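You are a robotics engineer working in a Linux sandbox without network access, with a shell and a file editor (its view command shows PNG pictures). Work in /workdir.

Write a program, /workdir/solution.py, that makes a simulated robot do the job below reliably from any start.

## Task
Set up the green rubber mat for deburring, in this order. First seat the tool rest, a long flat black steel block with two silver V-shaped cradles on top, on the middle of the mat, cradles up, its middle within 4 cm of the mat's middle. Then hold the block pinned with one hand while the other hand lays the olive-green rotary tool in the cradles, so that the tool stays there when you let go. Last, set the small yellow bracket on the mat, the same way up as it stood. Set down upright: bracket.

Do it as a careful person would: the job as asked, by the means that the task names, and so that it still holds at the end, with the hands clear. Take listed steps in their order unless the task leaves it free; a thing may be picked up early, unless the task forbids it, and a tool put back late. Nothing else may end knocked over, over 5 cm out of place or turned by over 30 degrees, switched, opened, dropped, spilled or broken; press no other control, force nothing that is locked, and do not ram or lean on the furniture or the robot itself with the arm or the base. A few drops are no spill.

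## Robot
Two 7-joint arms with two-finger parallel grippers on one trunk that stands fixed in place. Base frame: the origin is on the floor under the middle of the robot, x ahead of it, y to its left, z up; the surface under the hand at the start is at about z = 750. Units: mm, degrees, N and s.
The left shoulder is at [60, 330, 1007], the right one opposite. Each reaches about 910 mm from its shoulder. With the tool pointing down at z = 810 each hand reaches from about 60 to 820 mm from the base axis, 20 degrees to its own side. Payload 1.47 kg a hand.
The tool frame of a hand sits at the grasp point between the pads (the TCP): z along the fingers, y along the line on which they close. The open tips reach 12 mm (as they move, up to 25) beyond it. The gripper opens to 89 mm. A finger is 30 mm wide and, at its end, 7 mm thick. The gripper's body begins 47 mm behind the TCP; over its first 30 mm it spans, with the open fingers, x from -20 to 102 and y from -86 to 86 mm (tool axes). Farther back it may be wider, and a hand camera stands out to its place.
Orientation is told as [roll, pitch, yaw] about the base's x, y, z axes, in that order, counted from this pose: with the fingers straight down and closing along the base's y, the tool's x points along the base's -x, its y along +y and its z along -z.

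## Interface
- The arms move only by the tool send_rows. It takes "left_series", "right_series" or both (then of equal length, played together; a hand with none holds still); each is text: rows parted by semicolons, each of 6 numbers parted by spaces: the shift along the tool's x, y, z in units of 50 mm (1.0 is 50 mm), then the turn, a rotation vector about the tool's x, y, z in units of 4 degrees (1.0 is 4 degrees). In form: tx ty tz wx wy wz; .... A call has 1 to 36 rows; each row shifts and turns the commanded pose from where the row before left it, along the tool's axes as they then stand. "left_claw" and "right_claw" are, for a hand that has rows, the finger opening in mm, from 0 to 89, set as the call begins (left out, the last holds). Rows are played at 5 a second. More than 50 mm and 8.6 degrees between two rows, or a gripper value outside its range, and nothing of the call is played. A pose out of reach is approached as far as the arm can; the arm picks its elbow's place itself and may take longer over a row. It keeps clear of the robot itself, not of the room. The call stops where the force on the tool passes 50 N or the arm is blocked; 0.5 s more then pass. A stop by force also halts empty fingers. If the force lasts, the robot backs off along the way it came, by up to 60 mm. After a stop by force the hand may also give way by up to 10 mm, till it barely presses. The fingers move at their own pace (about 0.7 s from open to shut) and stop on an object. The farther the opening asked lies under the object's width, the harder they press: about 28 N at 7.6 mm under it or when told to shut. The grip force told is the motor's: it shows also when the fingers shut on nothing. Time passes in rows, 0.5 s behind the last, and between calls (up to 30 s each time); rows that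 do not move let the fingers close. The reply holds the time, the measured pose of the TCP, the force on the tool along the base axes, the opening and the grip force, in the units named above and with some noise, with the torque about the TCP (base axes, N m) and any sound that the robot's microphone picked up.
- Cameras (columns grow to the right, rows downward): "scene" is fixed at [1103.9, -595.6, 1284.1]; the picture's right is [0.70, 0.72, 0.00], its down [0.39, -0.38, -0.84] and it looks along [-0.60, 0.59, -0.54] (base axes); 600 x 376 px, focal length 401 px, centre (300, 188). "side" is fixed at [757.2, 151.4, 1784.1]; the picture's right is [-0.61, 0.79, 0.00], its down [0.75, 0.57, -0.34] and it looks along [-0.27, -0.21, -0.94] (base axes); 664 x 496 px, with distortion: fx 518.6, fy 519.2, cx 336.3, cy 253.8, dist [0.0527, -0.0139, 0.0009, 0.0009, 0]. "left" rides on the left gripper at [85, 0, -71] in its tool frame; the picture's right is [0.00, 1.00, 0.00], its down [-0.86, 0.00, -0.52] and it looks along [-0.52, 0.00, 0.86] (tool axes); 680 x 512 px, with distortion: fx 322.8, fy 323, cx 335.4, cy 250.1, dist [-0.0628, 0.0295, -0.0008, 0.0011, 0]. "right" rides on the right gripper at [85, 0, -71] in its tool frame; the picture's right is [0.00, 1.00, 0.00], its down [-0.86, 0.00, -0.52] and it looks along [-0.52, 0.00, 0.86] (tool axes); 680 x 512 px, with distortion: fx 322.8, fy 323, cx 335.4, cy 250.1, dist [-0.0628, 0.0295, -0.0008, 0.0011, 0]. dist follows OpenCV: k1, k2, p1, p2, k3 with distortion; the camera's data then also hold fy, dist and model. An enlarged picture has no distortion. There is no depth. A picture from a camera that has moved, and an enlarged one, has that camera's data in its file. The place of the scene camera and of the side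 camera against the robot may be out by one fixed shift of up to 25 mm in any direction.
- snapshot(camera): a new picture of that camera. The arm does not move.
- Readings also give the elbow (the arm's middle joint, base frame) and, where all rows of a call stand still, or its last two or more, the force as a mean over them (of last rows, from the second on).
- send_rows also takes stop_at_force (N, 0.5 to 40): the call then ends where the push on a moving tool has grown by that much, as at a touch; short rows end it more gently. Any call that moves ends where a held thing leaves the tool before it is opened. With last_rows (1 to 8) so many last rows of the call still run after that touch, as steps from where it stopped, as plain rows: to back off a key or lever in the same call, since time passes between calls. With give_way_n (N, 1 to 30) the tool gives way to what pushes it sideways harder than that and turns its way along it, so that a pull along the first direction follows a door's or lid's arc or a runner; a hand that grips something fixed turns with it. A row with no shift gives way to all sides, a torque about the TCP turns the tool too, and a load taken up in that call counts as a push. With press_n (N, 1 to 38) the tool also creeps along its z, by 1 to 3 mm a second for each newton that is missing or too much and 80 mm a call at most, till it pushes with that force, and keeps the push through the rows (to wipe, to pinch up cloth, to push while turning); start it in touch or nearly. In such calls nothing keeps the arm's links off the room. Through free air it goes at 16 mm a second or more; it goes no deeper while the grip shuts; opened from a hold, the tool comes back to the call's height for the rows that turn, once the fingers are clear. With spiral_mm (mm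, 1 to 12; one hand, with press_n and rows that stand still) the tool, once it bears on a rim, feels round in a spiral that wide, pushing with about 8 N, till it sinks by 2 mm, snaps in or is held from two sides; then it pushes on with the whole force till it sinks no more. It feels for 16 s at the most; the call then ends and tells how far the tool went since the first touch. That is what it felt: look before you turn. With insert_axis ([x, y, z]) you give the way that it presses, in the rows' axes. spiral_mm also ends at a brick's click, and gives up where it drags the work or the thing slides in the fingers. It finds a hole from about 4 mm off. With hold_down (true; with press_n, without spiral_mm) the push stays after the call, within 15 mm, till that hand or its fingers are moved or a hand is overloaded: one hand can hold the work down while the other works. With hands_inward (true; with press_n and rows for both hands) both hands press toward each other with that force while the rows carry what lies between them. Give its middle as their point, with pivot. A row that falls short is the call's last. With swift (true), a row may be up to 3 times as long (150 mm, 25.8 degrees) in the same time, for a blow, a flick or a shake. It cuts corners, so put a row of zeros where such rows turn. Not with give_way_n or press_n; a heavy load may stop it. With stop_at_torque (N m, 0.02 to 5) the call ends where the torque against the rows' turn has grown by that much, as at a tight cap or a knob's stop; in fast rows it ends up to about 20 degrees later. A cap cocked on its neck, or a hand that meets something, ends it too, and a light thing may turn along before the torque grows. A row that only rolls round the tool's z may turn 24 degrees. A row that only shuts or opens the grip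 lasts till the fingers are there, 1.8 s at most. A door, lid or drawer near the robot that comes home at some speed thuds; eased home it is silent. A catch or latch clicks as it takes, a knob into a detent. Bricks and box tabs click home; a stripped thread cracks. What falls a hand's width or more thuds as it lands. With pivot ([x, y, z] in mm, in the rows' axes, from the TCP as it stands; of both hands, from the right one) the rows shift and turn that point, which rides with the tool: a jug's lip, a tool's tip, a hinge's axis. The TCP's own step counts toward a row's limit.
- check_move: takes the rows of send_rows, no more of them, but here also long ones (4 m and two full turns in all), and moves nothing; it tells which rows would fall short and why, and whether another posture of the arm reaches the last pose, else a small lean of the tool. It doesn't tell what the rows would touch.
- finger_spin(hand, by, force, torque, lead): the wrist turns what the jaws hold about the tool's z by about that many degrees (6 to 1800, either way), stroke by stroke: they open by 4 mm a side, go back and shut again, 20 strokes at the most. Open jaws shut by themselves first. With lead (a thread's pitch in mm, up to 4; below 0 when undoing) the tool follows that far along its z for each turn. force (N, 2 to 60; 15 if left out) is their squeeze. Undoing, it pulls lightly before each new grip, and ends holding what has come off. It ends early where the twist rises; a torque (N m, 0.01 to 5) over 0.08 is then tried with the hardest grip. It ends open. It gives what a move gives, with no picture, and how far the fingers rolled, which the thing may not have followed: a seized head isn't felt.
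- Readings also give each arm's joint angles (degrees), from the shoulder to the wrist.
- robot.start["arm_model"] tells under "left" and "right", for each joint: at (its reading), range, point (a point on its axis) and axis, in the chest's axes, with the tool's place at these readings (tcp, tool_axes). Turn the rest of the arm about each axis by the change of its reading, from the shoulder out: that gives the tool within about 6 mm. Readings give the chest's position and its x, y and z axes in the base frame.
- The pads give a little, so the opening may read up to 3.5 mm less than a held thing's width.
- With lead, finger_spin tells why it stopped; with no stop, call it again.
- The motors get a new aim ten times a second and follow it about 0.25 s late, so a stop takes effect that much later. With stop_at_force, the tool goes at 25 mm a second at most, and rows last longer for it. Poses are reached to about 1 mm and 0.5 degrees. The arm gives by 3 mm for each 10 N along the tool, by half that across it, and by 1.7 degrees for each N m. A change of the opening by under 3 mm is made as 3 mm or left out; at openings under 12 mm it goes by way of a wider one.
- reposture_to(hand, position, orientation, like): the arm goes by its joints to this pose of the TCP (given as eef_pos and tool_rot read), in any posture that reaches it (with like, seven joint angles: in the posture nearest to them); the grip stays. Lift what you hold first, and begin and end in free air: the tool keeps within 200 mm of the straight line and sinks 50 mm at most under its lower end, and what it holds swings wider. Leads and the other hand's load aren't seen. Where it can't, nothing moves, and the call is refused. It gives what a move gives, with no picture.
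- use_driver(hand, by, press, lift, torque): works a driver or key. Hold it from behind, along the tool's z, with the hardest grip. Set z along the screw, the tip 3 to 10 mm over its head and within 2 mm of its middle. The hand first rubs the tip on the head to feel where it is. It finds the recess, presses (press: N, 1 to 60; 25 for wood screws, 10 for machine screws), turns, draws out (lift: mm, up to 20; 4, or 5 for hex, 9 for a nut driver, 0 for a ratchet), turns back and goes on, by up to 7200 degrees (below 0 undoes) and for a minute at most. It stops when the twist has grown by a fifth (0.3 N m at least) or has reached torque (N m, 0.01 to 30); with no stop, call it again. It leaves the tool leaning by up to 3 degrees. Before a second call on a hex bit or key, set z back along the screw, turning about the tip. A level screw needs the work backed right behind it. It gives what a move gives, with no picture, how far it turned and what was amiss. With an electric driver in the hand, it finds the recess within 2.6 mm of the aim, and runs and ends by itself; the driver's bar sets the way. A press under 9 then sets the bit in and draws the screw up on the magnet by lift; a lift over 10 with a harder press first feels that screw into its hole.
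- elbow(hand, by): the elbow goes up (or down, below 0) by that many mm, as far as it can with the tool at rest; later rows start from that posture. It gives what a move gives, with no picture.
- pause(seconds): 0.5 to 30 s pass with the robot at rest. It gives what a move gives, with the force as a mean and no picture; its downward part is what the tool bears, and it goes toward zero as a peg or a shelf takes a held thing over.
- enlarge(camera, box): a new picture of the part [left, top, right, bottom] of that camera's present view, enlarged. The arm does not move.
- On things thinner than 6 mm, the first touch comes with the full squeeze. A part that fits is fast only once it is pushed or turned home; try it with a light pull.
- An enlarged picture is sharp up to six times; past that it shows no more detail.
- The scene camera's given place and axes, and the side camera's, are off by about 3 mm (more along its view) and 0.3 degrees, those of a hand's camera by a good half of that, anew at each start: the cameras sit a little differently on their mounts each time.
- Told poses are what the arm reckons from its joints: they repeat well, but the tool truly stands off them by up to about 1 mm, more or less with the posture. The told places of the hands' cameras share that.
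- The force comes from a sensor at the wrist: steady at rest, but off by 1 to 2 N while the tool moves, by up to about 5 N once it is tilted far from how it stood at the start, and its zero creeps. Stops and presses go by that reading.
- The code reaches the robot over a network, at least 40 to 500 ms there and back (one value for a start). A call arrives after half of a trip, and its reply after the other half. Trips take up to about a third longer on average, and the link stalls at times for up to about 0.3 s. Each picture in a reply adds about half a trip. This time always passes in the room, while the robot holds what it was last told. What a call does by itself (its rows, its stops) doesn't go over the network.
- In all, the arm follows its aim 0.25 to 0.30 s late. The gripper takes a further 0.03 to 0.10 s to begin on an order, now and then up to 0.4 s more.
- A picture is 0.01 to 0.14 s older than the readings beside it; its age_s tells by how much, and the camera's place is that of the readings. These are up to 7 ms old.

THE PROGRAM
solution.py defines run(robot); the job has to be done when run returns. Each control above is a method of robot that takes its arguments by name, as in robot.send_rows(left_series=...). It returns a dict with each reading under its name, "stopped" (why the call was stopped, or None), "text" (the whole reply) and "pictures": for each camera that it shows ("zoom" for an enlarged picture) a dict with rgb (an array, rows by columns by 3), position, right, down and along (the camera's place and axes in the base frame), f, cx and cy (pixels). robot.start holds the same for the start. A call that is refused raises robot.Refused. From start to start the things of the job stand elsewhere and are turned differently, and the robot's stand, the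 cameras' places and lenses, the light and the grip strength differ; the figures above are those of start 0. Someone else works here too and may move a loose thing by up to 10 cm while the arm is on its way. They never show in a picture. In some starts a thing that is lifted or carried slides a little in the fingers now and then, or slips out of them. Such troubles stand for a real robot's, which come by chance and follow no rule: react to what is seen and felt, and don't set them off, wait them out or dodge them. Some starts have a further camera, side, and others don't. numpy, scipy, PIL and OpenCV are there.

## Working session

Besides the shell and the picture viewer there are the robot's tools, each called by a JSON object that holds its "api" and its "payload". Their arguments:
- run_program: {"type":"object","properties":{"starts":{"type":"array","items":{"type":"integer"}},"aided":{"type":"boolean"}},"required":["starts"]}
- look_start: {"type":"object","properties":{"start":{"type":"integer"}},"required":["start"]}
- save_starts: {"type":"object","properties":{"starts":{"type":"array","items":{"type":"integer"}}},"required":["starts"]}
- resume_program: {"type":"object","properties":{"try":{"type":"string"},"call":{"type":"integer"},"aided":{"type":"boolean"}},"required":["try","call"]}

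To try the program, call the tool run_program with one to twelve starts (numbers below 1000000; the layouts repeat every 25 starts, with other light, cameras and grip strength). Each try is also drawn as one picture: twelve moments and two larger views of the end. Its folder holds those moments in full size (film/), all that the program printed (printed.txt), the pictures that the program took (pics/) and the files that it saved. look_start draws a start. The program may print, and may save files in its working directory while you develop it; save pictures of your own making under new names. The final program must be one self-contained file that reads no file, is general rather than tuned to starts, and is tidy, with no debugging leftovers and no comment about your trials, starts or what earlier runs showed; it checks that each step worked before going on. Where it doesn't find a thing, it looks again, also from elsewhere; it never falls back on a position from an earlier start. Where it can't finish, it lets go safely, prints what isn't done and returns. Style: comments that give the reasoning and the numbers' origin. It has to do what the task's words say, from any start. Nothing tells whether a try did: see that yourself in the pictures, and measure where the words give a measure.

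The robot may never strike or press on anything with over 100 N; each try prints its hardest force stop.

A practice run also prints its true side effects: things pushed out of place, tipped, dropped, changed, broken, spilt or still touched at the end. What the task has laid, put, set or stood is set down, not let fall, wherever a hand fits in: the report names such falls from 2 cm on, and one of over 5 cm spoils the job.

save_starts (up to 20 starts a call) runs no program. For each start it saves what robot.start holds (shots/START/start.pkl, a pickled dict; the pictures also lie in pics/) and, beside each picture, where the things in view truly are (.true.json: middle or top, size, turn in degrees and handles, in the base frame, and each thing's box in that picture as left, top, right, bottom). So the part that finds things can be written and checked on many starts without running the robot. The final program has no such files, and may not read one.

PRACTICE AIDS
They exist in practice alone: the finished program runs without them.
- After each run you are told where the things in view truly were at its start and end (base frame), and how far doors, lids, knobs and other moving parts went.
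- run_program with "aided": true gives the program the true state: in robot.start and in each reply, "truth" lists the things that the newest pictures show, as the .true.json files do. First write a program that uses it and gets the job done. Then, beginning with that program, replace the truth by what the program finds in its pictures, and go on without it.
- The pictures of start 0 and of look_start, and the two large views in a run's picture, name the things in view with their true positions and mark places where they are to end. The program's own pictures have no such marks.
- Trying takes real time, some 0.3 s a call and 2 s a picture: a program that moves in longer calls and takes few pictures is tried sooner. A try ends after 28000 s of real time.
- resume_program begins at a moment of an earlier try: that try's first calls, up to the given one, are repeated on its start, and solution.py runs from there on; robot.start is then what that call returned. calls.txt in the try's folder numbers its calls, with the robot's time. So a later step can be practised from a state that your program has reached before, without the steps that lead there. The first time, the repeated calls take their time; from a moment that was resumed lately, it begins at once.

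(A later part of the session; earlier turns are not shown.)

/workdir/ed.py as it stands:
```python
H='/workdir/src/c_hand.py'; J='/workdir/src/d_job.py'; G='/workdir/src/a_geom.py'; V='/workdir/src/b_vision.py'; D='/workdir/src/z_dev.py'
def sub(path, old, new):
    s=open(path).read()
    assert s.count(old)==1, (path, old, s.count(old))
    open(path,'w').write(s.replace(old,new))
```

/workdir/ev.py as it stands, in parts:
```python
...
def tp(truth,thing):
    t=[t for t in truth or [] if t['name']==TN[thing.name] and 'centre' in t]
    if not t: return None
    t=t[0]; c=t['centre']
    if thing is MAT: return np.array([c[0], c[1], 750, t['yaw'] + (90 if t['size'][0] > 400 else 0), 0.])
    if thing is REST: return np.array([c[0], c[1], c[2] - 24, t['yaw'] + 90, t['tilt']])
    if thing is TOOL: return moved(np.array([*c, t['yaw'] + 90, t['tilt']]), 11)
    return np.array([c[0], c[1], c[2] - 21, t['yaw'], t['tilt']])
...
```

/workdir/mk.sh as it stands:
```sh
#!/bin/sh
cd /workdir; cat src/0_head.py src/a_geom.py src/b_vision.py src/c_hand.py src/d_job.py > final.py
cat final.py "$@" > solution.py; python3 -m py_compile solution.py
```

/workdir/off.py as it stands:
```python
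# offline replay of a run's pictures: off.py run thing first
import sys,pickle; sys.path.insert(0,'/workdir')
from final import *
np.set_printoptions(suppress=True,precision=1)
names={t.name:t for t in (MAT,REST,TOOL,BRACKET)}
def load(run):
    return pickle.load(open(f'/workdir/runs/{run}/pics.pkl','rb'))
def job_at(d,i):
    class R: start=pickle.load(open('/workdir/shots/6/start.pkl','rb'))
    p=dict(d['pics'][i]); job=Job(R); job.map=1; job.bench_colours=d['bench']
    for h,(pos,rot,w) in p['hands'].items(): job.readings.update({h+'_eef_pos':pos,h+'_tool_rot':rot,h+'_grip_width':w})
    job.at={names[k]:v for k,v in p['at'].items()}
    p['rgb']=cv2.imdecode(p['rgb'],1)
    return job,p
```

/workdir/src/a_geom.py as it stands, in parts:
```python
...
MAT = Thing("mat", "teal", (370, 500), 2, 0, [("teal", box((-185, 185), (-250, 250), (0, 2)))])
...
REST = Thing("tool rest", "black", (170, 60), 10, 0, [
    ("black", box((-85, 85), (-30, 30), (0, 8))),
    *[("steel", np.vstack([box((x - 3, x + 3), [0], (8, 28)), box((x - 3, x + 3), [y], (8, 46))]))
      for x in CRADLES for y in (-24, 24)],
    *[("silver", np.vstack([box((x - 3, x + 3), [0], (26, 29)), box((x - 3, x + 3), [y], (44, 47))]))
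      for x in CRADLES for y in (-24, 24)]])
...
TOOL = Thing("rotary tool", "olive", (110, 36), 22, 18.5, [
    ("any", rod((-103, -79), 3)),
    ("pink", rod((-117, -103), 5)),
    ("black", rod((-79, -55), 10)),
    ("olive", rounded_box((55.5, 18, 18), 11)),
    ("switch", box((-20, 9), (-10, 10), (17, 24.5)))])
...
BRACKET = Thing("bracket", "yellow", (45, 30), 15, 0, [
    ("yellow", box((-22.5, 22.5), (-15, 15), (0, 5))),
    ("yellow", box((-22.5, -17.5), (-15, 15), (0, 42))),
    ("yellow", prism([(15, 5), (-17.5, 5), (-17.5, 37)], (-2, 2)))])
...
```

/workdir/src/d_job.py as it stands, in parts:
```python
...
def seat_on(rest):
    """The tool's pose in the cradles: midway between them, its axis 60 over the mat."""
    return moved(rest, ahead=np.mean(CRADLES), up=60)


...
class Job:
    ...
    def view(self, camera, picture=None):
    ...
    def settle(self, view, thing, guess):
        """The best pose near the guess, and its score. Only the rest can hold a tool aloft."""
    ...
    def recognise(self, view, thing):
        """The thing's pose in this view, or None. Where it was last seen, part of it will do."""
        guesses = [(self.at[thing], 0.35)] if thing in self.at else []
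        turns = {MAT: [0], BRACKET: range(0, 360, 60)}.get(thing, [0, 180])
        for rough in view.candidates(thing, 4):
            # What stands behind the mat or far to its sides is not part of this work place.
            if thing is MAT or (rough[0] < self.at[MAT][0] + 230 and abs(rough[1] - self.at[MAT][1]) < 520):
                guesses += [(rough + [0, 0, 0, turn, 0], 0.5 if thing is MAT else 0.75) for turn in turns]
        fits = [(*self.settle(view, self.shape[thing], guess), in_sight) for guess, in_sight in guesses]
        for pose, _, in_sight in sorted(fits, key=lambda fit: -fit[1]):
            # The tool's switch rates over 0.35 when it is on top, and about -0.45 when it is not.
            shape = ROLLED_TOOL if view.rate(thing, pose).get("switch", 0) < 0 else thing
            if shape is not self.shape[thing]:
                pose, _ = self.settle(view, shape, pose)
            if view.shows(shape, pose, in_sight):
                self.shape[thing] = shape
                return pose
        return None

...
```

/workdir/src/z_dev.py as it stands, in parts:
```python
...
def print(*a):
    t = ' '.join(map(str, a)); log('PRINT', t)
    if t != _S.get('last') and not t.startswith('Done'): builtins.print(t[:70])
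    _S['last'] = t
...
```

```bash
cd /workdir && python3 - <<'E'
from ed import *
sub(J,'''        turns = {MAT: [0], BRACKET: range(0, 360, 60)}.get(thing, [0, 180])
''','''        if thing is TOOL and REST in self.at:
            guesses.append((seat_on(self.at[REST]), 0.6))
        turns = {MAT: [0], BRACKET: range(0, 360, 60)}.get(thing, [0, 180])
''')
E
sh mk.sh src/z_dev.py && python3 ev.py "rotary tool" 011 014 018 | cut -c1-150
```

```text
149 looks 138 found; rms [ 3.7  1.3  6.1 45.4] max [ 14.8   3.6  26.9 179.8]
  in sight [0.75, 0.8, 0.82, 0.82, 0.82, 0.83]
  pink [-1.0, -1.0, -0.38, -0.33, -0.33, -0.32]
  black [0.15, 0.63, 0.63, 0.64, 0.66, 0.67]
  olive [0.54, 0.54, 0.55, 0.56, 0.56, 0.57]
  switch [0.31, 0.36, 0.39, 0.41, 0.42, 0.42]
  ring [0.79, 0.81, 0.81, 0.82, 0.82, 0.84]
011_start107 11 None {'in sight': 0.67, 'pink': 0.0, 'black': 0.0, 'olive': 0.47, 'switch': 0.87, 'ring': 0.99}
011_start107 12 [  6.7   1.4 -19.9 176.3] {'in sight': 0.8, 'pink': 0.0, 'black': 0.9, 'olive': 0.61, 'switch': 0.87, 'ring': 0.94}
011_start120 13 None {'in sight': 0.68, 'pink': 0.0, 'black': 0.0, 'olive': 0.4, 'switch': 0.86, 'ring': 0.85}
011_start120 14 [ 10.9  -0.9 -19.  178.6] {'in sight': 0.85, 'pink': 0.0, 'black': 0.81, 'olive': 0.69, 'switch': 0.88, 'ring': 0.98}
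011_start127 11 None {'in sight': 0.68, 'pink': 0.0, 'black': 0.0, 'olive': 0.42, 'switch': 0.93, 'ring': 0.96}
011_start127 12 [  9.9   0.4 -17.7 176.8] {'in sight': 0.82, 'pink': 0.0, 'black': 0.94, 'olive': 0.65, 'switch': 0.88, 'ring': 0.99}
014_start24 18 None {'in sight': 0.67, 'pink': 0.0, 'black': 0.0, 'olive': 0.47, 'switch': 0.81, 'ring': 0.94}
014_start24 19 [  7.4   2.3 -12.7 176. ] {'in sight': 0.75, 'pink': 0.0, 'black': 0.97, 'olive': 0.55, 'switch': 0.91, 'ring': 0.99}
014_start3 9 None {'in sight': 0.69, 'pink': 0.0, 'black': 0.0, 'olive': 0.48, 'switch': 0.75, 'ring': 0.93}
014_start3 10 [ 14.8  -1.  -26.9   4.6] {'in sight': 0.95, 'pink': -1.0, 'black': 0.85, 'olive': 0.77, 'switch': 0.84, 'ring': 0.87}
014_start36 9 None {'in sight': 0.69, 'pink': 0.0, 'black': 0.0, 'olive': 0.46, 'switch': 0.85, 'ring': 0.84}
014_start36 10 [  13.2    0.3  -20.6 -179.8] {'in sight': 0.84, 'pink': 0.0, 'black': 0.86, 'olive': 0.73, 'switch': 0.84, 'ring': 0.85}
014_start39 12 None {'in sight': 0.68, 'pink': 0.0, 'black': 0.0, 'olive': 0.38, 'switch': 0.73, 'ring': 0.71}
014_start39 13 [  13.3   -1.9  -21.4 -179.8] {'in sight': 0.82, 'pink': 0.0, 'black': 0.88, 'olive': 0.67, 'switch': 0.89, 'ring': 0.99}
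014_start5 11 None {'in sight': 0.67, 'pink': 0.0, 'black': 0.0, 'olive': 0.53, 'switch': 0.69, 'ring': 0.97}
014_start5 12 [  14.7   -0.6  -22.1 -178.6] {'in sight': 0.85, 'pink': 0.0, 'black': 0.79, 'olive': 0.73, 'switch': 0.86, 'ring': 0.92}
014_start6 9 None {'in sight': 0.7, 'pink': 0.0, 'black': 0.0, 'olive': 0.5, 'switch': 0.79, 'ring': 0.98}
014_start6 10 [ 11.5   2.5 -17.4 177. ] {'in sight': 0.82, 'pink': 0.0, 'black': 0.9, 'olive': 0.64, 'switch': 0.85, 'ring': 0.93}
014_start8 9 None {'in sight': 0.68, 'pink': 0.0, 'black': 0.0, 'olive': 0.45, 'switch': 0.85, 'ring': 0.99}
014_start8 10 [ 12.6   0.  -19.4 177.5] {'in sight': 0.83, 'pink': 0.0, 'black': 0.93, 'olive': 0.68, 'switch': 0.83, 'ring': 0.88}
014_start9 13 None {'in sight': 0.68, 'pink': 0.0, 'black': 0.0, 'olive': 0.51, 'switch': 0.89, 'ring': 0.95}
014_start9 14 [ 14.8   1.5 -26.3  -4. ] {'in sight': 0.94, 'pink': -1.0, 'black': 0.15, 'olive': 0.79, 'switch': 0.85, 'ring': 0.85}
018_start14 20 [ 0.7 -1.5 -6.   0.2] {'in sight': 0.98, 'pink': 0.21, 'black': 0.66, 'olive': 0.81, 'switch': 0.87, 'ring': 0.98}
018_start17 13 [-1.  -0.6 -5.2  0.2] {'in sight': 0.97, 'pink': -0.22, 'black': 0.76, 'olive': 0.81, 'switch': 0.91, 'ring': 0.99}
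018_start6 15 [ 0.7  1.4 -5.2  0.2] {'in sight': 0.96, 'pink': 0.37, 'black': 0.69, 'olive': 0.77, 'switch': 0.89, 'ring': 0.98}
```

```bash
cd /workdir && python3 - <<'E'
from ev import *
d=load('014_start6')
for i in (9,10):
    job,p=job_at(d,i); print({k.name:v for k,v in job.at.items()}, tp(p['truth'],TOOL), tp(p['truth'],REST), p['hands'], p['fits'])
    v=job.view(p['cam'],p)
    print(job.settle(v,TOOL,seat_on(job.at[REST])), job.recognise(v,TOOL))
E
```

```text
{'mat': array([ 597. , -129.5,  750. ,   -0. ,    0. ]), 'tool rest': array([ 599.1, -130.8,  752. ,  292.5,    0. ]), 'rotary tool': array([467.9, -19.9, 770.5, 269.8,   0. ]), 'bracket': array([550.2, 218.2, 750. ,  -2.1,   0. ])} [ 499.1 -164.2  783.   -68.     1. ] [ 599. -131.  752.  -68.    0.] {'left': ([494.7, -156.4, 799.7], [-0.1, 29.9, 112.3], 35.9), 'right': ([627.5, -201.7, 788.4], [-0.3, -30.1, 90.2], 0.0)} [('rotary tool', array([ 499.6, -164.1,  778.9,  -67.7,   -0.8]))]
(array([476.9, -92. , 770.5, 328.9,   0. ]), np.float64(2784.4677734375)) None
{'mat': array([ 597. , -129.5,  750. ,   -0. ,    0. ]), 'tool rest': array([ 599.1, -130.8,  752. ,  292.5,    0. ]), 'rotary tool': array([467.9, -19.9, 770.5, 269.8,   0. ]), 'bracket': array([550.2, 218.2, 750. ,  -2.1,   0. ])} [ 594.1 -123.2  834.   -68.     4. ] [ 599. -131.  752.  -68.    0.] {'left': ([591.1, -115.6, 853.8], [0.3, 30.2, 112.5], 35.9), 'right': ([627.6, -201.7, 788.4], [-0.3, -30.1, 90.2], 0.0)} [('rotary tool', array([ 595.9, -123.7,  831.3,  -67.5,    2.3]))]
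(array([ 603.2, -108.4,  770.5,  271.8,    0. ]), np.float64(4473.02681350708)) [ 600.7 -132.9  816.6  109.   -57.3]
```

{"api": "run_program", "payload": {"starts": [50,51,52,54,57,70,71,59], "aided": true}}

```text
start 50: the program ran to its end; ended at 240 s after 130 calls; force stops 0; side effects: none; picture: runs/021_start50/film.png
truly, at the start (base frame, mm): iron rest middle [445.0, -176.0, 774.0], turned 5.0 degrees; green craft mat middle [695.0, -28.0, 751.0], turned -90.0 degrees; rotary tool middle [458.0, 90.0, 769.0], turned -90.0 degrees; iron rest top [445.0, -176.0, 778.0], turned 5.0 degrees; rough bracket middle [667.0, 280.0, 771.0], turned 9.0 degrees; rotary tool power switch middle [464.0, 90.0, 793.0], turned to -7.0 degrees (shut -7.0, open 7.0); grinding stone middle [364.0, 90.0, 767.0], turned to 0.0 degrees (shut 0.0, open 360.0); computer mouse middle [515.0, -378.0, 765.0], turned -96.0 degrees; filament tube middle [706.0, -444.0, 1097.0]
truly, at the end (base frame, mm): iron rest middle [695.0, -28.0, 776.0], turned -158.0 degrees; green craft mat middle [697.0, -27.0, 751.0], turned -90.0 degrees; rotary tool middle [687.0, -10.0, 812.0], turned -158.0 degrees; iron rest top [695.0, -28.0, 780.0], turned -158.0 degrees; rough bracket middle [579.0, 1.0, 773.0], turned -38.0 degrees; grinding stone middle [652.0, 77.0, 810.0], turned to -0.0 degrees (shut 0.0, open 360.0); rotary tool power switch middle [690.0, -16.0, 835.0], turned to -7.0 degrees (shut -7.0, open 7.0); computer mouse middle [515.0, -378.0, 765.0], turned -96.0 degrees; filament tube middle [706.0, -444.0, 1097.0]
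truly, parts that move: rotary tool power switch turns from -7 (shut) to 7 (open) degrees: -7 at the start, -7 to -7 on the way, -7 at the end; grinding stone turns from 0 (shut) to 360 (open) degrees: 0 at the start, 0 to 0.2 on the way, -0 at the end; laptop lid turns from 0 (shut) to 115 (open) degrees: -0 at the start, -0 to -0 on the way, -0 at the end; green organiser box left clip turns from 0 (shut) to 80 (open) degrees: 0 at the start, 0 to 0 on the way, 0 at the end; blue spring clamp jaw turns from 0 (shut) to 38 (open) degrees: -0 at the start, -0 to -0 on the way, -0 at the end
Setback: stopped in row 2 (right hand): the held thing left the tool; 
Setback: stopped in row 1 (right hand): the held thing left the tool; 
Setback: the rotary tool has slid too far in the fingers
Setback: stopped in row 4 (left hand): the held thing left the tool; t
Setback: stopped in row 12 (left hand): the held thing left the tool;

start 51: the program ran to its end; ended at 147 s after 79 calls; force stops 0; side effects: none; picture: runs/021_start51/film.png
truly, at the start (base frame, mm): iron rest middle [316.0, -132.0, 774.0], turned 171.0 degrees; green craft mat middle [595.0, -78.0, 751.0], turned -90.0 degrees; rotary tool middle [358.0, 40.0, 769.0], turned -90.0 degrees; iron rest top [316.0, -132.0, 778.0], turned 171.0 degrees; rough bracket middle [488.0, 231.0, 771.0], turned 175.0 degrees; rotary tool power switch middle [364.0, 40.0, 793.0], turned to -7.0 degrees (shut -7.0, open 7.0); filament tube middle [606.0, -494.0, 1097.0]; feeder tube middle [755.0, -435.0, 1129.0]; grinding stone middle [264.0, 40.0, 767.0], turned to 0.0 degrees (shut 0.0, open 360.0); computer mouse middle [415.0, -428.0, 765.0], turned -96.0 degrees; orange test lead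 middle [794.0, -360.0, 753.0]; desk printer print head middle [587.0, -654.0, 924.0], slid to 0.0 (shut 0.0, open 140.0); green organiser box right clip middle [941.0, -215.0, 831.0], turned to 0.0 degrees (shut 0.0, open 80.0); desk printer gantry middle [641.0, -654.0, 896.0], slid to -0.0 (shut 0.0, open 240.0); clamp holder middle [988.0, -365.0, 988.0], turned -90.0 degrees; quick clamp middle [988.0, -365.0, 1054.0], turned -90.0 degrees
truly, at the end (base frame, mm): iron rest middle [600.0, -82.0, 776.0], turned -158.0 degrees; green craft mat middle [596.0, -78.0, 751.0], turned -90.0 degrees; rotary tool middle [593.0, -63.0, 812.0], turned -158.0 degrees; iron rest top [600.0, -82.0, 780.0], turned -158.0 degrees; rough bracket middle [479.0, -40.0, 773.0], turned 129.0 degrees; grinding stone middle [557.0, 24.0, 810.0], turned to 0.0 degrees (shut 0.0, open 360.0); rotary tool power switch middle [595.0, -69.0, 835.0], turned to -7.0 degrees (shut -7.0, open 7.0); computer mouse middle [415.0, -428.0, 765.0], turned -96.0 degrees; filament tube middle [606.0, -494.0, 1097.0]; feeder tube middle [755.0, -435.0, 1129.0]; desk printer print head middle [587.0, -654.0, 924.0], slid to 0.0 (shut 0.0, open 140.0)
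truly, parts that move: rotary tool power switch turns from -7 (shut) to 7 (open) degrees: -7 at the start, -7 to -7 on the way, -7 at the end; grinding stone turns from 0 (shut) to 360 (open) degrees: 0 at the start, 0 to 0 on the way, 0 at the end; desk printer print head slides from 0 (shut) to 140 (open) mm: 0 at the start, 0 to 0 on the way, 0 at the end; green organiser box right clip turns from 0 (shut) to 80 (open) degrees: 0 at the start, 0 to 0 on the way, 0 at the end; desk printer gantry slides from 0 (shut) to 240 (open) mm: -0 at the start, -0 to -0 on the way, -0 at the end; laptop lid turns from 0 (shut) to 115 (open) degrees: -0 at the start, -0 to -0 on the way, -0 at the end; green organiser box left clip turns from 0 (shut) to 80 (open) degrees: 0 at the start, 0 to 0 on the way, 0 at the end; blue spring clamp jaw turns from 0 (shut) to 38 (open) degrees: -0 at the start, -0 to -0 on the way, -0 at the end

start 52: the program ran to its end; ended at 152 s after 87 calls; force stops 0; side effects: none; picture: runs/021_start52/film.png
truly, at the start (base frame, mm): iron rest middle [472.0, -92.0, 774.0], turned -5.0 degrees; green craft mat middle [695.0, -78.0, 751.0], turned -90.0 degrees; rotary tool middle [458.0, 40.0, 769.0], turned -90.0 degrees; iron rest top [472.0, -92.0, 778.0], turned -5.0 degrees; rough bracket middle [465.0, 93.0, 771.0], turned 19.0 degrees; rotary tool power switch middle [464.0, 40.0, 793.0], turned to -7.0 degrees (shut -7.0, open 7.0); grinding stone middle [364.0, 40.0, 767.0], turned to 0.0 degrees (shut 0.0, open 360.0); computer mouse middle [515.0, -428.0, 765.0], turned -96.0 degrees; filament tube middle [706.0, -494.0, 1097.0]
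truly, at the end (base frame, mm): iron rest middle [699.0, -80.0, 776.0], turned -158.0 degrees; green craft mat middle [696.0, -78.0, 751.0], turned -90.0 degrees; rotary tool middle [691.0, -61.0, 812.0], turned -158.0 degrees; iron rest top [699.0, -80.0, 780.0], turned -158.0 degrees; rough bracket middle [581.0, -40.0, 773.0], turned 19.0 degrees; grinding stone middle [655.0, 26.0, 810.0], turned to 0.0 degrees (shut 0.0, open 360.0); rotary tool power switch middle [693.0, -67.0, 835.0], turned to -7.0 degrees (shut -7.0, open 7.0); computer mouse middle [515.0, -428.0, 765.0], turned -96.0 degrees; filament tube middle [706.0, -494.0, 1097.0]
truly, parts that move: rotary tool power switch turns from -7 (shut) to 7 (open) degrees: -7 at the start, -7 to -7 on the way, -7 at the end; grinding stone turns from 0 (shut) to 360 (open) degrees: 0 at the start, 0 to 0 on the way, 0 at the end; laptop lid turns from 0 (shut) to 115 (open) degrees: -0 at the start, -0 to -0 on the way, -0 at the end; green organiser box left clip turns from 0 (shut) to 80 (open) degrees: 0 at the start, 0 to 0 on the way, 0 at the end; green organiser box right clip turns from 0 (shut) to 80 (open) degrees: 0 at the start, 0 to 0 on the way, 0 at the end; blue spring clamp jaw turns from 0 (shut) to 38 (open) degrees: -0 at the start, -0 to -0 on the way, -0 at the end

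start 54: the program ran to its end; ended at 134 s after 81 calls; force stops 0; side effects: none; picture: runs/021_start54/film.png
truly, at the start (base frame, mm): iron rest middle [287.0, -121.0, 774.0], turned 170.0 degrees; green craft mat middle [545.0, -28.0, 751.0], turned -90.0 degrees; rotary tool middle [308.0, 90.0, 769.0], turned -90.0 degrees; iron rest top [287.0, -121.0, 778.0], turned 170.0 degrees; rough bracket middle [259.0, 262.0, 771.0], turned 31.0 degrees; usb stick middle [600.0, 530.0, 803.0], turned -90.0 degrees; rotary tool power switch middle [314.0, 90.0, 793.0], turned to -7.0 degrees (shut -7.0, open 7.0); usb hub middle [600.0, 530.0, 765.0], turned -90.0 degrees; usb cable middle [745.0, 325.0, 753.0]; filament tube middle [556.0, -444.0, 1097.0]; laptop lid middle [390.0, 570.0, 774.0], turned to -0.0 degrees (shut 0.0, open 115.0); laptop middle [390.0, 570.0, 758.0], turned -90.0 degrees; computer mouse middle [365.0, -378.0, 765.0], turned -96.0 degrees; grinding stone middle [214.0, 90.0, 767.0], turned to 0.0 degrees (shut 0.0, open 360.0); feeder tube middle [705.0, -385.0, 1129.0]
truly, at the end (base frame, mm): iron rest middle [548.0, -28.0, 776.0], turned -158.0 degrees; green craft mat middle [546.0, -28.0, 751.0], turned -90.0 degrees; rotary tool middle [541.0, -11.0, 812.0], turned -158.0 degrees; iron rest top [548.0, -28.0, 780.0], turned -158.0 degrees; rough bracket middle [439.0, 1.0, 773.0], turned 33.0 degrees; grinding stone middle [506.0, 76.0, 810.0], turned to 0.0 degrees (shut 0.0, open 360.0); filament tube middle [556.0, -444.0, 1097.0]; rotary tool power switch middle [544.0, -16.0, 835.0], turned to -7.0 degrees (shut -7.0, open 7.0); computer mouse middle [365.0, -378.0, 765.0], turned -96.0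 degrees; feeder tube middle [705.0, -385.0, 1129.0]; desk printer print head middle [537.0, -604.0, 924.0], slid to 0.0 (shut 0.0, open 140.0); desk printer gantry middle [591.0, -604.0, 896.0], slid to -0.0 (shut 0.0, open 240.0)
truly, parts that move: rotary tool power switch turns from -7 (shut) to 7 (open) degrees: -7 at the start, -7 to -7 on the way, -7 at the end; laptop lid turns from 0 (shut) to 115 (open) degrees: -0 at the start, -0 to -0 on the way, -0 at the end; grinding stone turns from 0 (shut) to 360 (open) degrees: 0 at the start, 0 to 0 on the way, 0 at the end; desk printer print head slides from 0 (shut) to 140 (open) mm: 0 at the start, 0 to 0 on the way, 0 at the end; desk printer gantry slides from 0 (shut) to 240 (open) mm: -0 at the start, -0 to -0 on the way, -0 at the end; belt tension knob turns from 0 (shut) to 360 (open) degrees: 0 at the start, 0 to 0 on the way, 0 at the end; green organiser box left clip turns from 0 (shut) to 80 (open) degrees: 0 at the start, 0 to 0 on the way, 0 at the end; green organiser box right clip turns from 0 (shut) to 80 (open) degrees: 0 at the start, 0 to 0 on the way, 0 at the end

start 57: the program ran to its end; ended at 128 s after 67 calls; force stops 0; side effects: none; picture: runs/021_start57/film.png
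truly, at the start (base frame, mm): iron rest middle [307.0, -275.0, 774.0], turned -4.0 degrees; green craft mat middle [545.0, -78.0, 751.0], turned -90.0 degrees; rotary tool middle [308.0, 40.0, 769.0], turned -90.0 degrees; iron rest top [307.0, -275.0, 778.0], turned -4.0 degrees; rough bracket middle [260.0, 111.0, 771.0], turned -167.0 degrees; filament tube middle [556.0, -494.0, 1097.0]; desk printer print head middle [537.0, -654.0, 924.0], slid to 0.0 (shut 0.0, open 140.0); feeder tube middle [705.0, -435.0, 1129.0]; computer mouse middle [365.0, -428.0, 765.0], turned -96.0 degrees; desk printer gantry middle [591.0, -654.0, 896.0], slid to -0.0 (shut 0.0, open 240.0); rotary tool power switch middle [314.0, 40.0, 793.0], turned to -7.0 degrees (shut -7.0, open 7.0); print head cable middle [596.0, -697.0, 1103.0]; black build plate middle [530.0, -699.0, 854.0], turned -90.0 degrees; desk printer bed middle [538.0, -697.0, 846.0], slid to 0.0 (shut 0.0, open 110.0); grinding stone middle [214.0, 40.0, 767.0], turned to 0.0 degrees (shut 0.0, open 360.0); orange test lead middle [744.0, -360.0, 753.0]
truly, at the end (base frame, mm): iron rest middle [548.0, -80.0, 776.0], turned -157.0 degrees; green craft mat middle [546.0, -78.0, 751.0], turned -90.0 degrees; rotary tool middle [540.0, -62.0, 812.0], turned -157.0 degrees; iron rest top [548.0, -80.0, 780.0], turned -157.0 degrees; rough bracket middle [444.0, -39.0, 773.0], turned -168.0 degrees; grinding stone middle [503.0, 24.0, 810.0], turned to 0.0 degrees (shut 0.0, open 360.0); filament tube middle [556.0, -494.0, 1097.0]; rotary tool power switch middle [543.0, -68.0, 835.0], turned to -7.0 degrees (shut -7.0, open 7.0); computer mouse middle [365.0, -428.0, 765.0], turned -96.0 degrees; feeder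 tube middle [705.0, -435.0, 1129.0]; desk printer print head middle [537.0, -654.0, 924.0], slid to 0.0 (shut 0.0, open 140.0); desk printer gantry middle [591.0, -654.0, 896.0], slid to -0.0 (shut 0.0, open 240.0)
truly, parts that move: desk printer print head slides from 0 (shut) to 140 (open) mm: 0 at the start, 0 to 0 on the way, 0 at the end; desk printer gantry slides from 0 (shut) to 240 (open) mm: -0 at the start, -0 to -0 on the way, -0 at the end; rotary tool power switch turns from -7 (shut) to 7 (open) degrees: -7 at the start, -7 to -7 on the way, -7 at the end; desk printer bed slides from 0 (shut) to 110 (open) mm: 0 at the start, 0 to 0 on the way, 0 at the end; grinding stone turns from 0 (shut) to 360 (open) degrees: 0 at the start, 0 to 0 on the way, 0 at the end; laptop lid turns from 0 (shut) to 115 (open) degrees: -0 at the start, -0 to -0 on the way, -0 at the end; belt tension knob turns from 0 (shut) to 360 (open) degrees: 0 at the start, 0 to 0 on the way, 0 at the end; green organiser box left clip turns from 0 (shut) to 80 (open) degrees: 0 at the start, 0 to 0 on the way, 0 at the end
Setback: stopped in row 21 (right hand): the held thing left the tool;

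start 70: the program ran to its end; ended at 149 s after 78 calls; force stops 0; side effects: none; picture: runs/021_start70/film.png
truly, at the start (base frame, mm): iron rest middle [479.0, -124.0, 774.0], turned -3.0 degrees; green craft mat middle [745.0, -78.0, 751.0], turned -90.0 degrees; rotary tool middle [508.0, 40.0, 769.0], turned -90.0 degrees; iron rest top [479.0, -124.0, 778.0], turned -3.0 degrees; rough bracket middle [530.0, 185.0, 771.0], turned -175.0 degrees; computer mouse middle [565.0, -428.0, 765.0], turned -96.0 degrees; rotary tool power switch middle [514.0, 40.0, 793.0], turned to -7.0 degrees (shut -7.0, open 7.0); grinding stone middle [414.0, 40.0, 767.0], turned to 0.0 degrees (shut 0.0, open 360.0); filament tube middle [756.0, -494.0, 1097.0]; feeder tube middle [905.0, -435.0, 1129.0]; desk printer print head middle [737.0, -654.0, 924.0], slid to 0.0 (shut 0.0, open 140.0); belt tension knob middle [505.0, -687.0, 800.0], turned to 0.0 degrees (shut 0.0, open 360.0)
truly, at the end (base frame, mm): iron rest middle [728.0, -86.0, 776.0], turned -158.0 degrees; green craft mat middle [746.0, -78.0, 751.0], turned -90.0 degrees; rotary tool middle [721.0, -67.0, 812.0], turned -158.0 degrees; iron rest top [728.0, -86.0, 780.0], turned -158.0 degrees; rough bracket middle [620.0, -41.0, 773.0], turned -131.0 degrees; grinding stone middle [686.0, 20.0, 810.0], turned to -0.0 degrees (shut 0.0, open 360.0); rotary tool power switch middle [723.0, -73.0, 835.0], turned to -7.0 degrees (shut -7.0, open 7.0); computer mouse middle [565.0, -428.0, 765.0], turned -96.0 degrees; filament tube middle [756.0, -494.0, 1097.0]
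truly, parts that move: rotary tool power switch turns from -7 (shut) to 7 (open) degrees: -7 at the start, -7 to -7 on the way, -7 at the end; grinding stone turns from 0 (shut) to 360 (open) degrees: 0 at the start, 0 to 0 on the way, -0 at the end; desk printer print head slides from 0 (shut) to 140 (open) mm: 0 at the start, 0 to 0 on the way, 0 at the end; belt tension knob turns from 0 (shut) to 360 (open) degrees: 0 at the start, 0 to 0 on the way, 0 at the end; laptop lid turns from 0 (shut) to 115 (open) degrees: -0 at the start, -0 to -0 on the way, -0 at the end; green organiser box left clip turns from 0 (shut) to 80 (open) degrees: 0 at the start, 0 to 0 on the way, 0 at the end; green organiser box right clip turns from 0 (shut) to 80 (open) degrees: 0 at the start, 0 to 0 on the way, 0 at the end; blue spring clamp jaw turns from 0 (shut) to 38 (open) degrees: -0 at the start, -0 to -0 on the way, -0 at the end

start 71: the program ran to its end; ended at 153 s after 90 calls; force stops 0; side effects: none; picture: runs/021_start71/film.png
truly, at the start (base frame, mm): iron rest middle [475.0, -133.0, 774.0], turned -29.0 degrees; green craft mat middle [745.0, -78.0, 751.0], turned -90.0 degrees; rotary tool middle [508.0, 40.0, 769.0], turned -90.0 degrees; iron rest top [475.0, -133.0, 778.0], turned -29.0 degrees; rough bracket middle [643.0, 248.0, 771.0], turned 139.0 degrees; rotary tool power switch middle [514.0, 40.0, 793.0], turned to -7.0 degrees (shut -7.0, open 7.0); grinding stone middle [414.0, 40.0, 767.0], turned to 0.0 degrees (shut 0.0, open 360.0); computer mouse middle [565.0, -428.0, 765.0], turned -96.0 degrees; filament tube middle [756.0, -494.0, 1097.0]; laptop lid middle [590.0, 520.0, 774.0], turned to -0.0 degrees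 (shut 0.0, open 115.0); laptop middle [590.0, 520.0, 758.0], turned -90.0 degrees; feeder tube middle [905.0, -435.0, 1129.0]; desk printer print head middle [737.0, -654.0, 924.0], slid to 0.0 (shut 0.0, open 140.0)
truly, at the end (base frame, mm): iron rest middle [727.0, -80.0, 776.0], turned -158.0 degrees; green craft mat middle [746.0, -78.0, 751.0], turned -90.0 degrees; rotary tool middle [720.0, -62.0, 812.0], turned -158.0 degrees; iron rest top [727.0, -80.0, 780.0], turned -158.0 degrees; rough bracket middle [620.0, -21.0, 773.0], turned -176.0 degrees; grinding stone middle [684.0, 25.0, 810.0], turned to 0.0 degrees (shut 0.0, open 360.0); rotary tool power switch middle [722.0, -68.0, 835.0], turned to -7.0 degrees (shut -7.0, open 7.0); computer mouse middle [565.0, -428.0, 765.0], turned -96.0 degrees; filament tube middle [756.0, -494.0, 1097.0]
truly, parts that move: rotary tool power switch turns from -7 (shut) to 7 (open) degrees: -7 at the start, -7 to -7 on the way, -7 at the end; grinding stone turns from 0 (shut) to 360 (open) degrees: 0 at the start, 0 to 0 on the way, 0 at the end; laptop lid turns from 0 (shut) to 115 (open) degrees: -0 at the start, -0 to -0 on the way, -0 at the end; desk printer print head slides from 0 (shut) to 140 (open) mm: 0 at the start, 0 to 0 on the way, 0 at the end; green organiser box left clip turns from 0 (shut) to 80 (open) degrees: 0 at the start, 0 to 0 on the way, 0 at the end; green organiser box right clip turns from 0 (shut) to 80 (open) degrees: 0 at the start, 0 to 0 on the way, 0 at the end; blue spring clamp jaw turns from 0 (shut) to 38 (open) degrees: -0 at the start, -0 to -0 on the way, -0 at the end
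Setback: stopped in row 9 (right hand): the held thing left the tool;

start 59: the program ran to its end; ended at 136 s after 87 calls; force stops 0; side effects: none; picture: runs/021_start59/film.png
truly, at the start (base frame, mm): iron rest middle [497.0, -228.0, 774.0], turned -168.0 degrees; green craft mat middle [745.0, -128.0, 751.0], turned -90.0 degrees; rotary tool middle [508.0, -10.0, 769.0], turned -90.0 degrees; iron rest top [497.0, -228.0, 778.0], turned -168.0 degrees; rough bracket middle [461.0, 48.0, 771.0], turned 75.0 degrees; rotary tool power switch middle [514.0, -10.0, 793.0], turned to -7.0 degrees (shut -7.0, open 7.0); grinding stone middle [414.0, -10.0, 767.0], turned to 0.0 degrees (shut 0.0, open 360.0); computer mouse middle [565.0, -478.0, 765.0], turned -96.0 degrees
truly, at the end (base frame, mm): iron rest middle [733.0, -129.0, 776.0], turned -158.0 degrees; green craft mat middle [746.0, -128.0, 751.0], turned -90.0 degrees; rotary tool middle [725.0, -110.0, 812.0], turned -158.0 degrees; iron rest top [733.0, -129.0, 780.0], turned -158.0 degrees; rough bracket middle [640.0, -100.0, 773.0], turned 31.0 degrees; grinding stone middle [690.0, -23.0, 810.0], turned to 0.0 degrees (shut 0.0, open 360.0); rotary tool power switch middle [728.0, -115.0, 835.0], turned to -7.0 degrees (shut -7.0, open 7.0); computer mouse middle [565.0, -478.0, 765.0], turned -96.0 degrees; filament tube middle [756.0, -544.0, 1097.0]
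truly, parts that move: rotary tool power switch turns from -7 (shut) to 7 (open) degrees: -7 at the start, -7 to -7 on the way, -7 at the end; grinding stone turns from 0 (shut) to 360 (open) degrees: 0 at the start, 0 to 0 on the way, 0 at the end; laptop lid turns from 0 (shut) to 115 (open) degrees: -0 at the start, -0 to -0 on the way, -0 at the end; green organiser box left clip turns from 0 (shut) to 80 (open) degrees: 0 at the start, 0 to 0 on the way, 0 at the end; green organiser box right clip turns from 0 (shut) to 80 (open) degrees: 0 at the start, 0 to 0 on the way, 0 at the end; blue spring clamp jaw turns from 0 (shut) to 38 (open) degrees: -0 at the start, -0 to -0 on the way, -0 at the end
```

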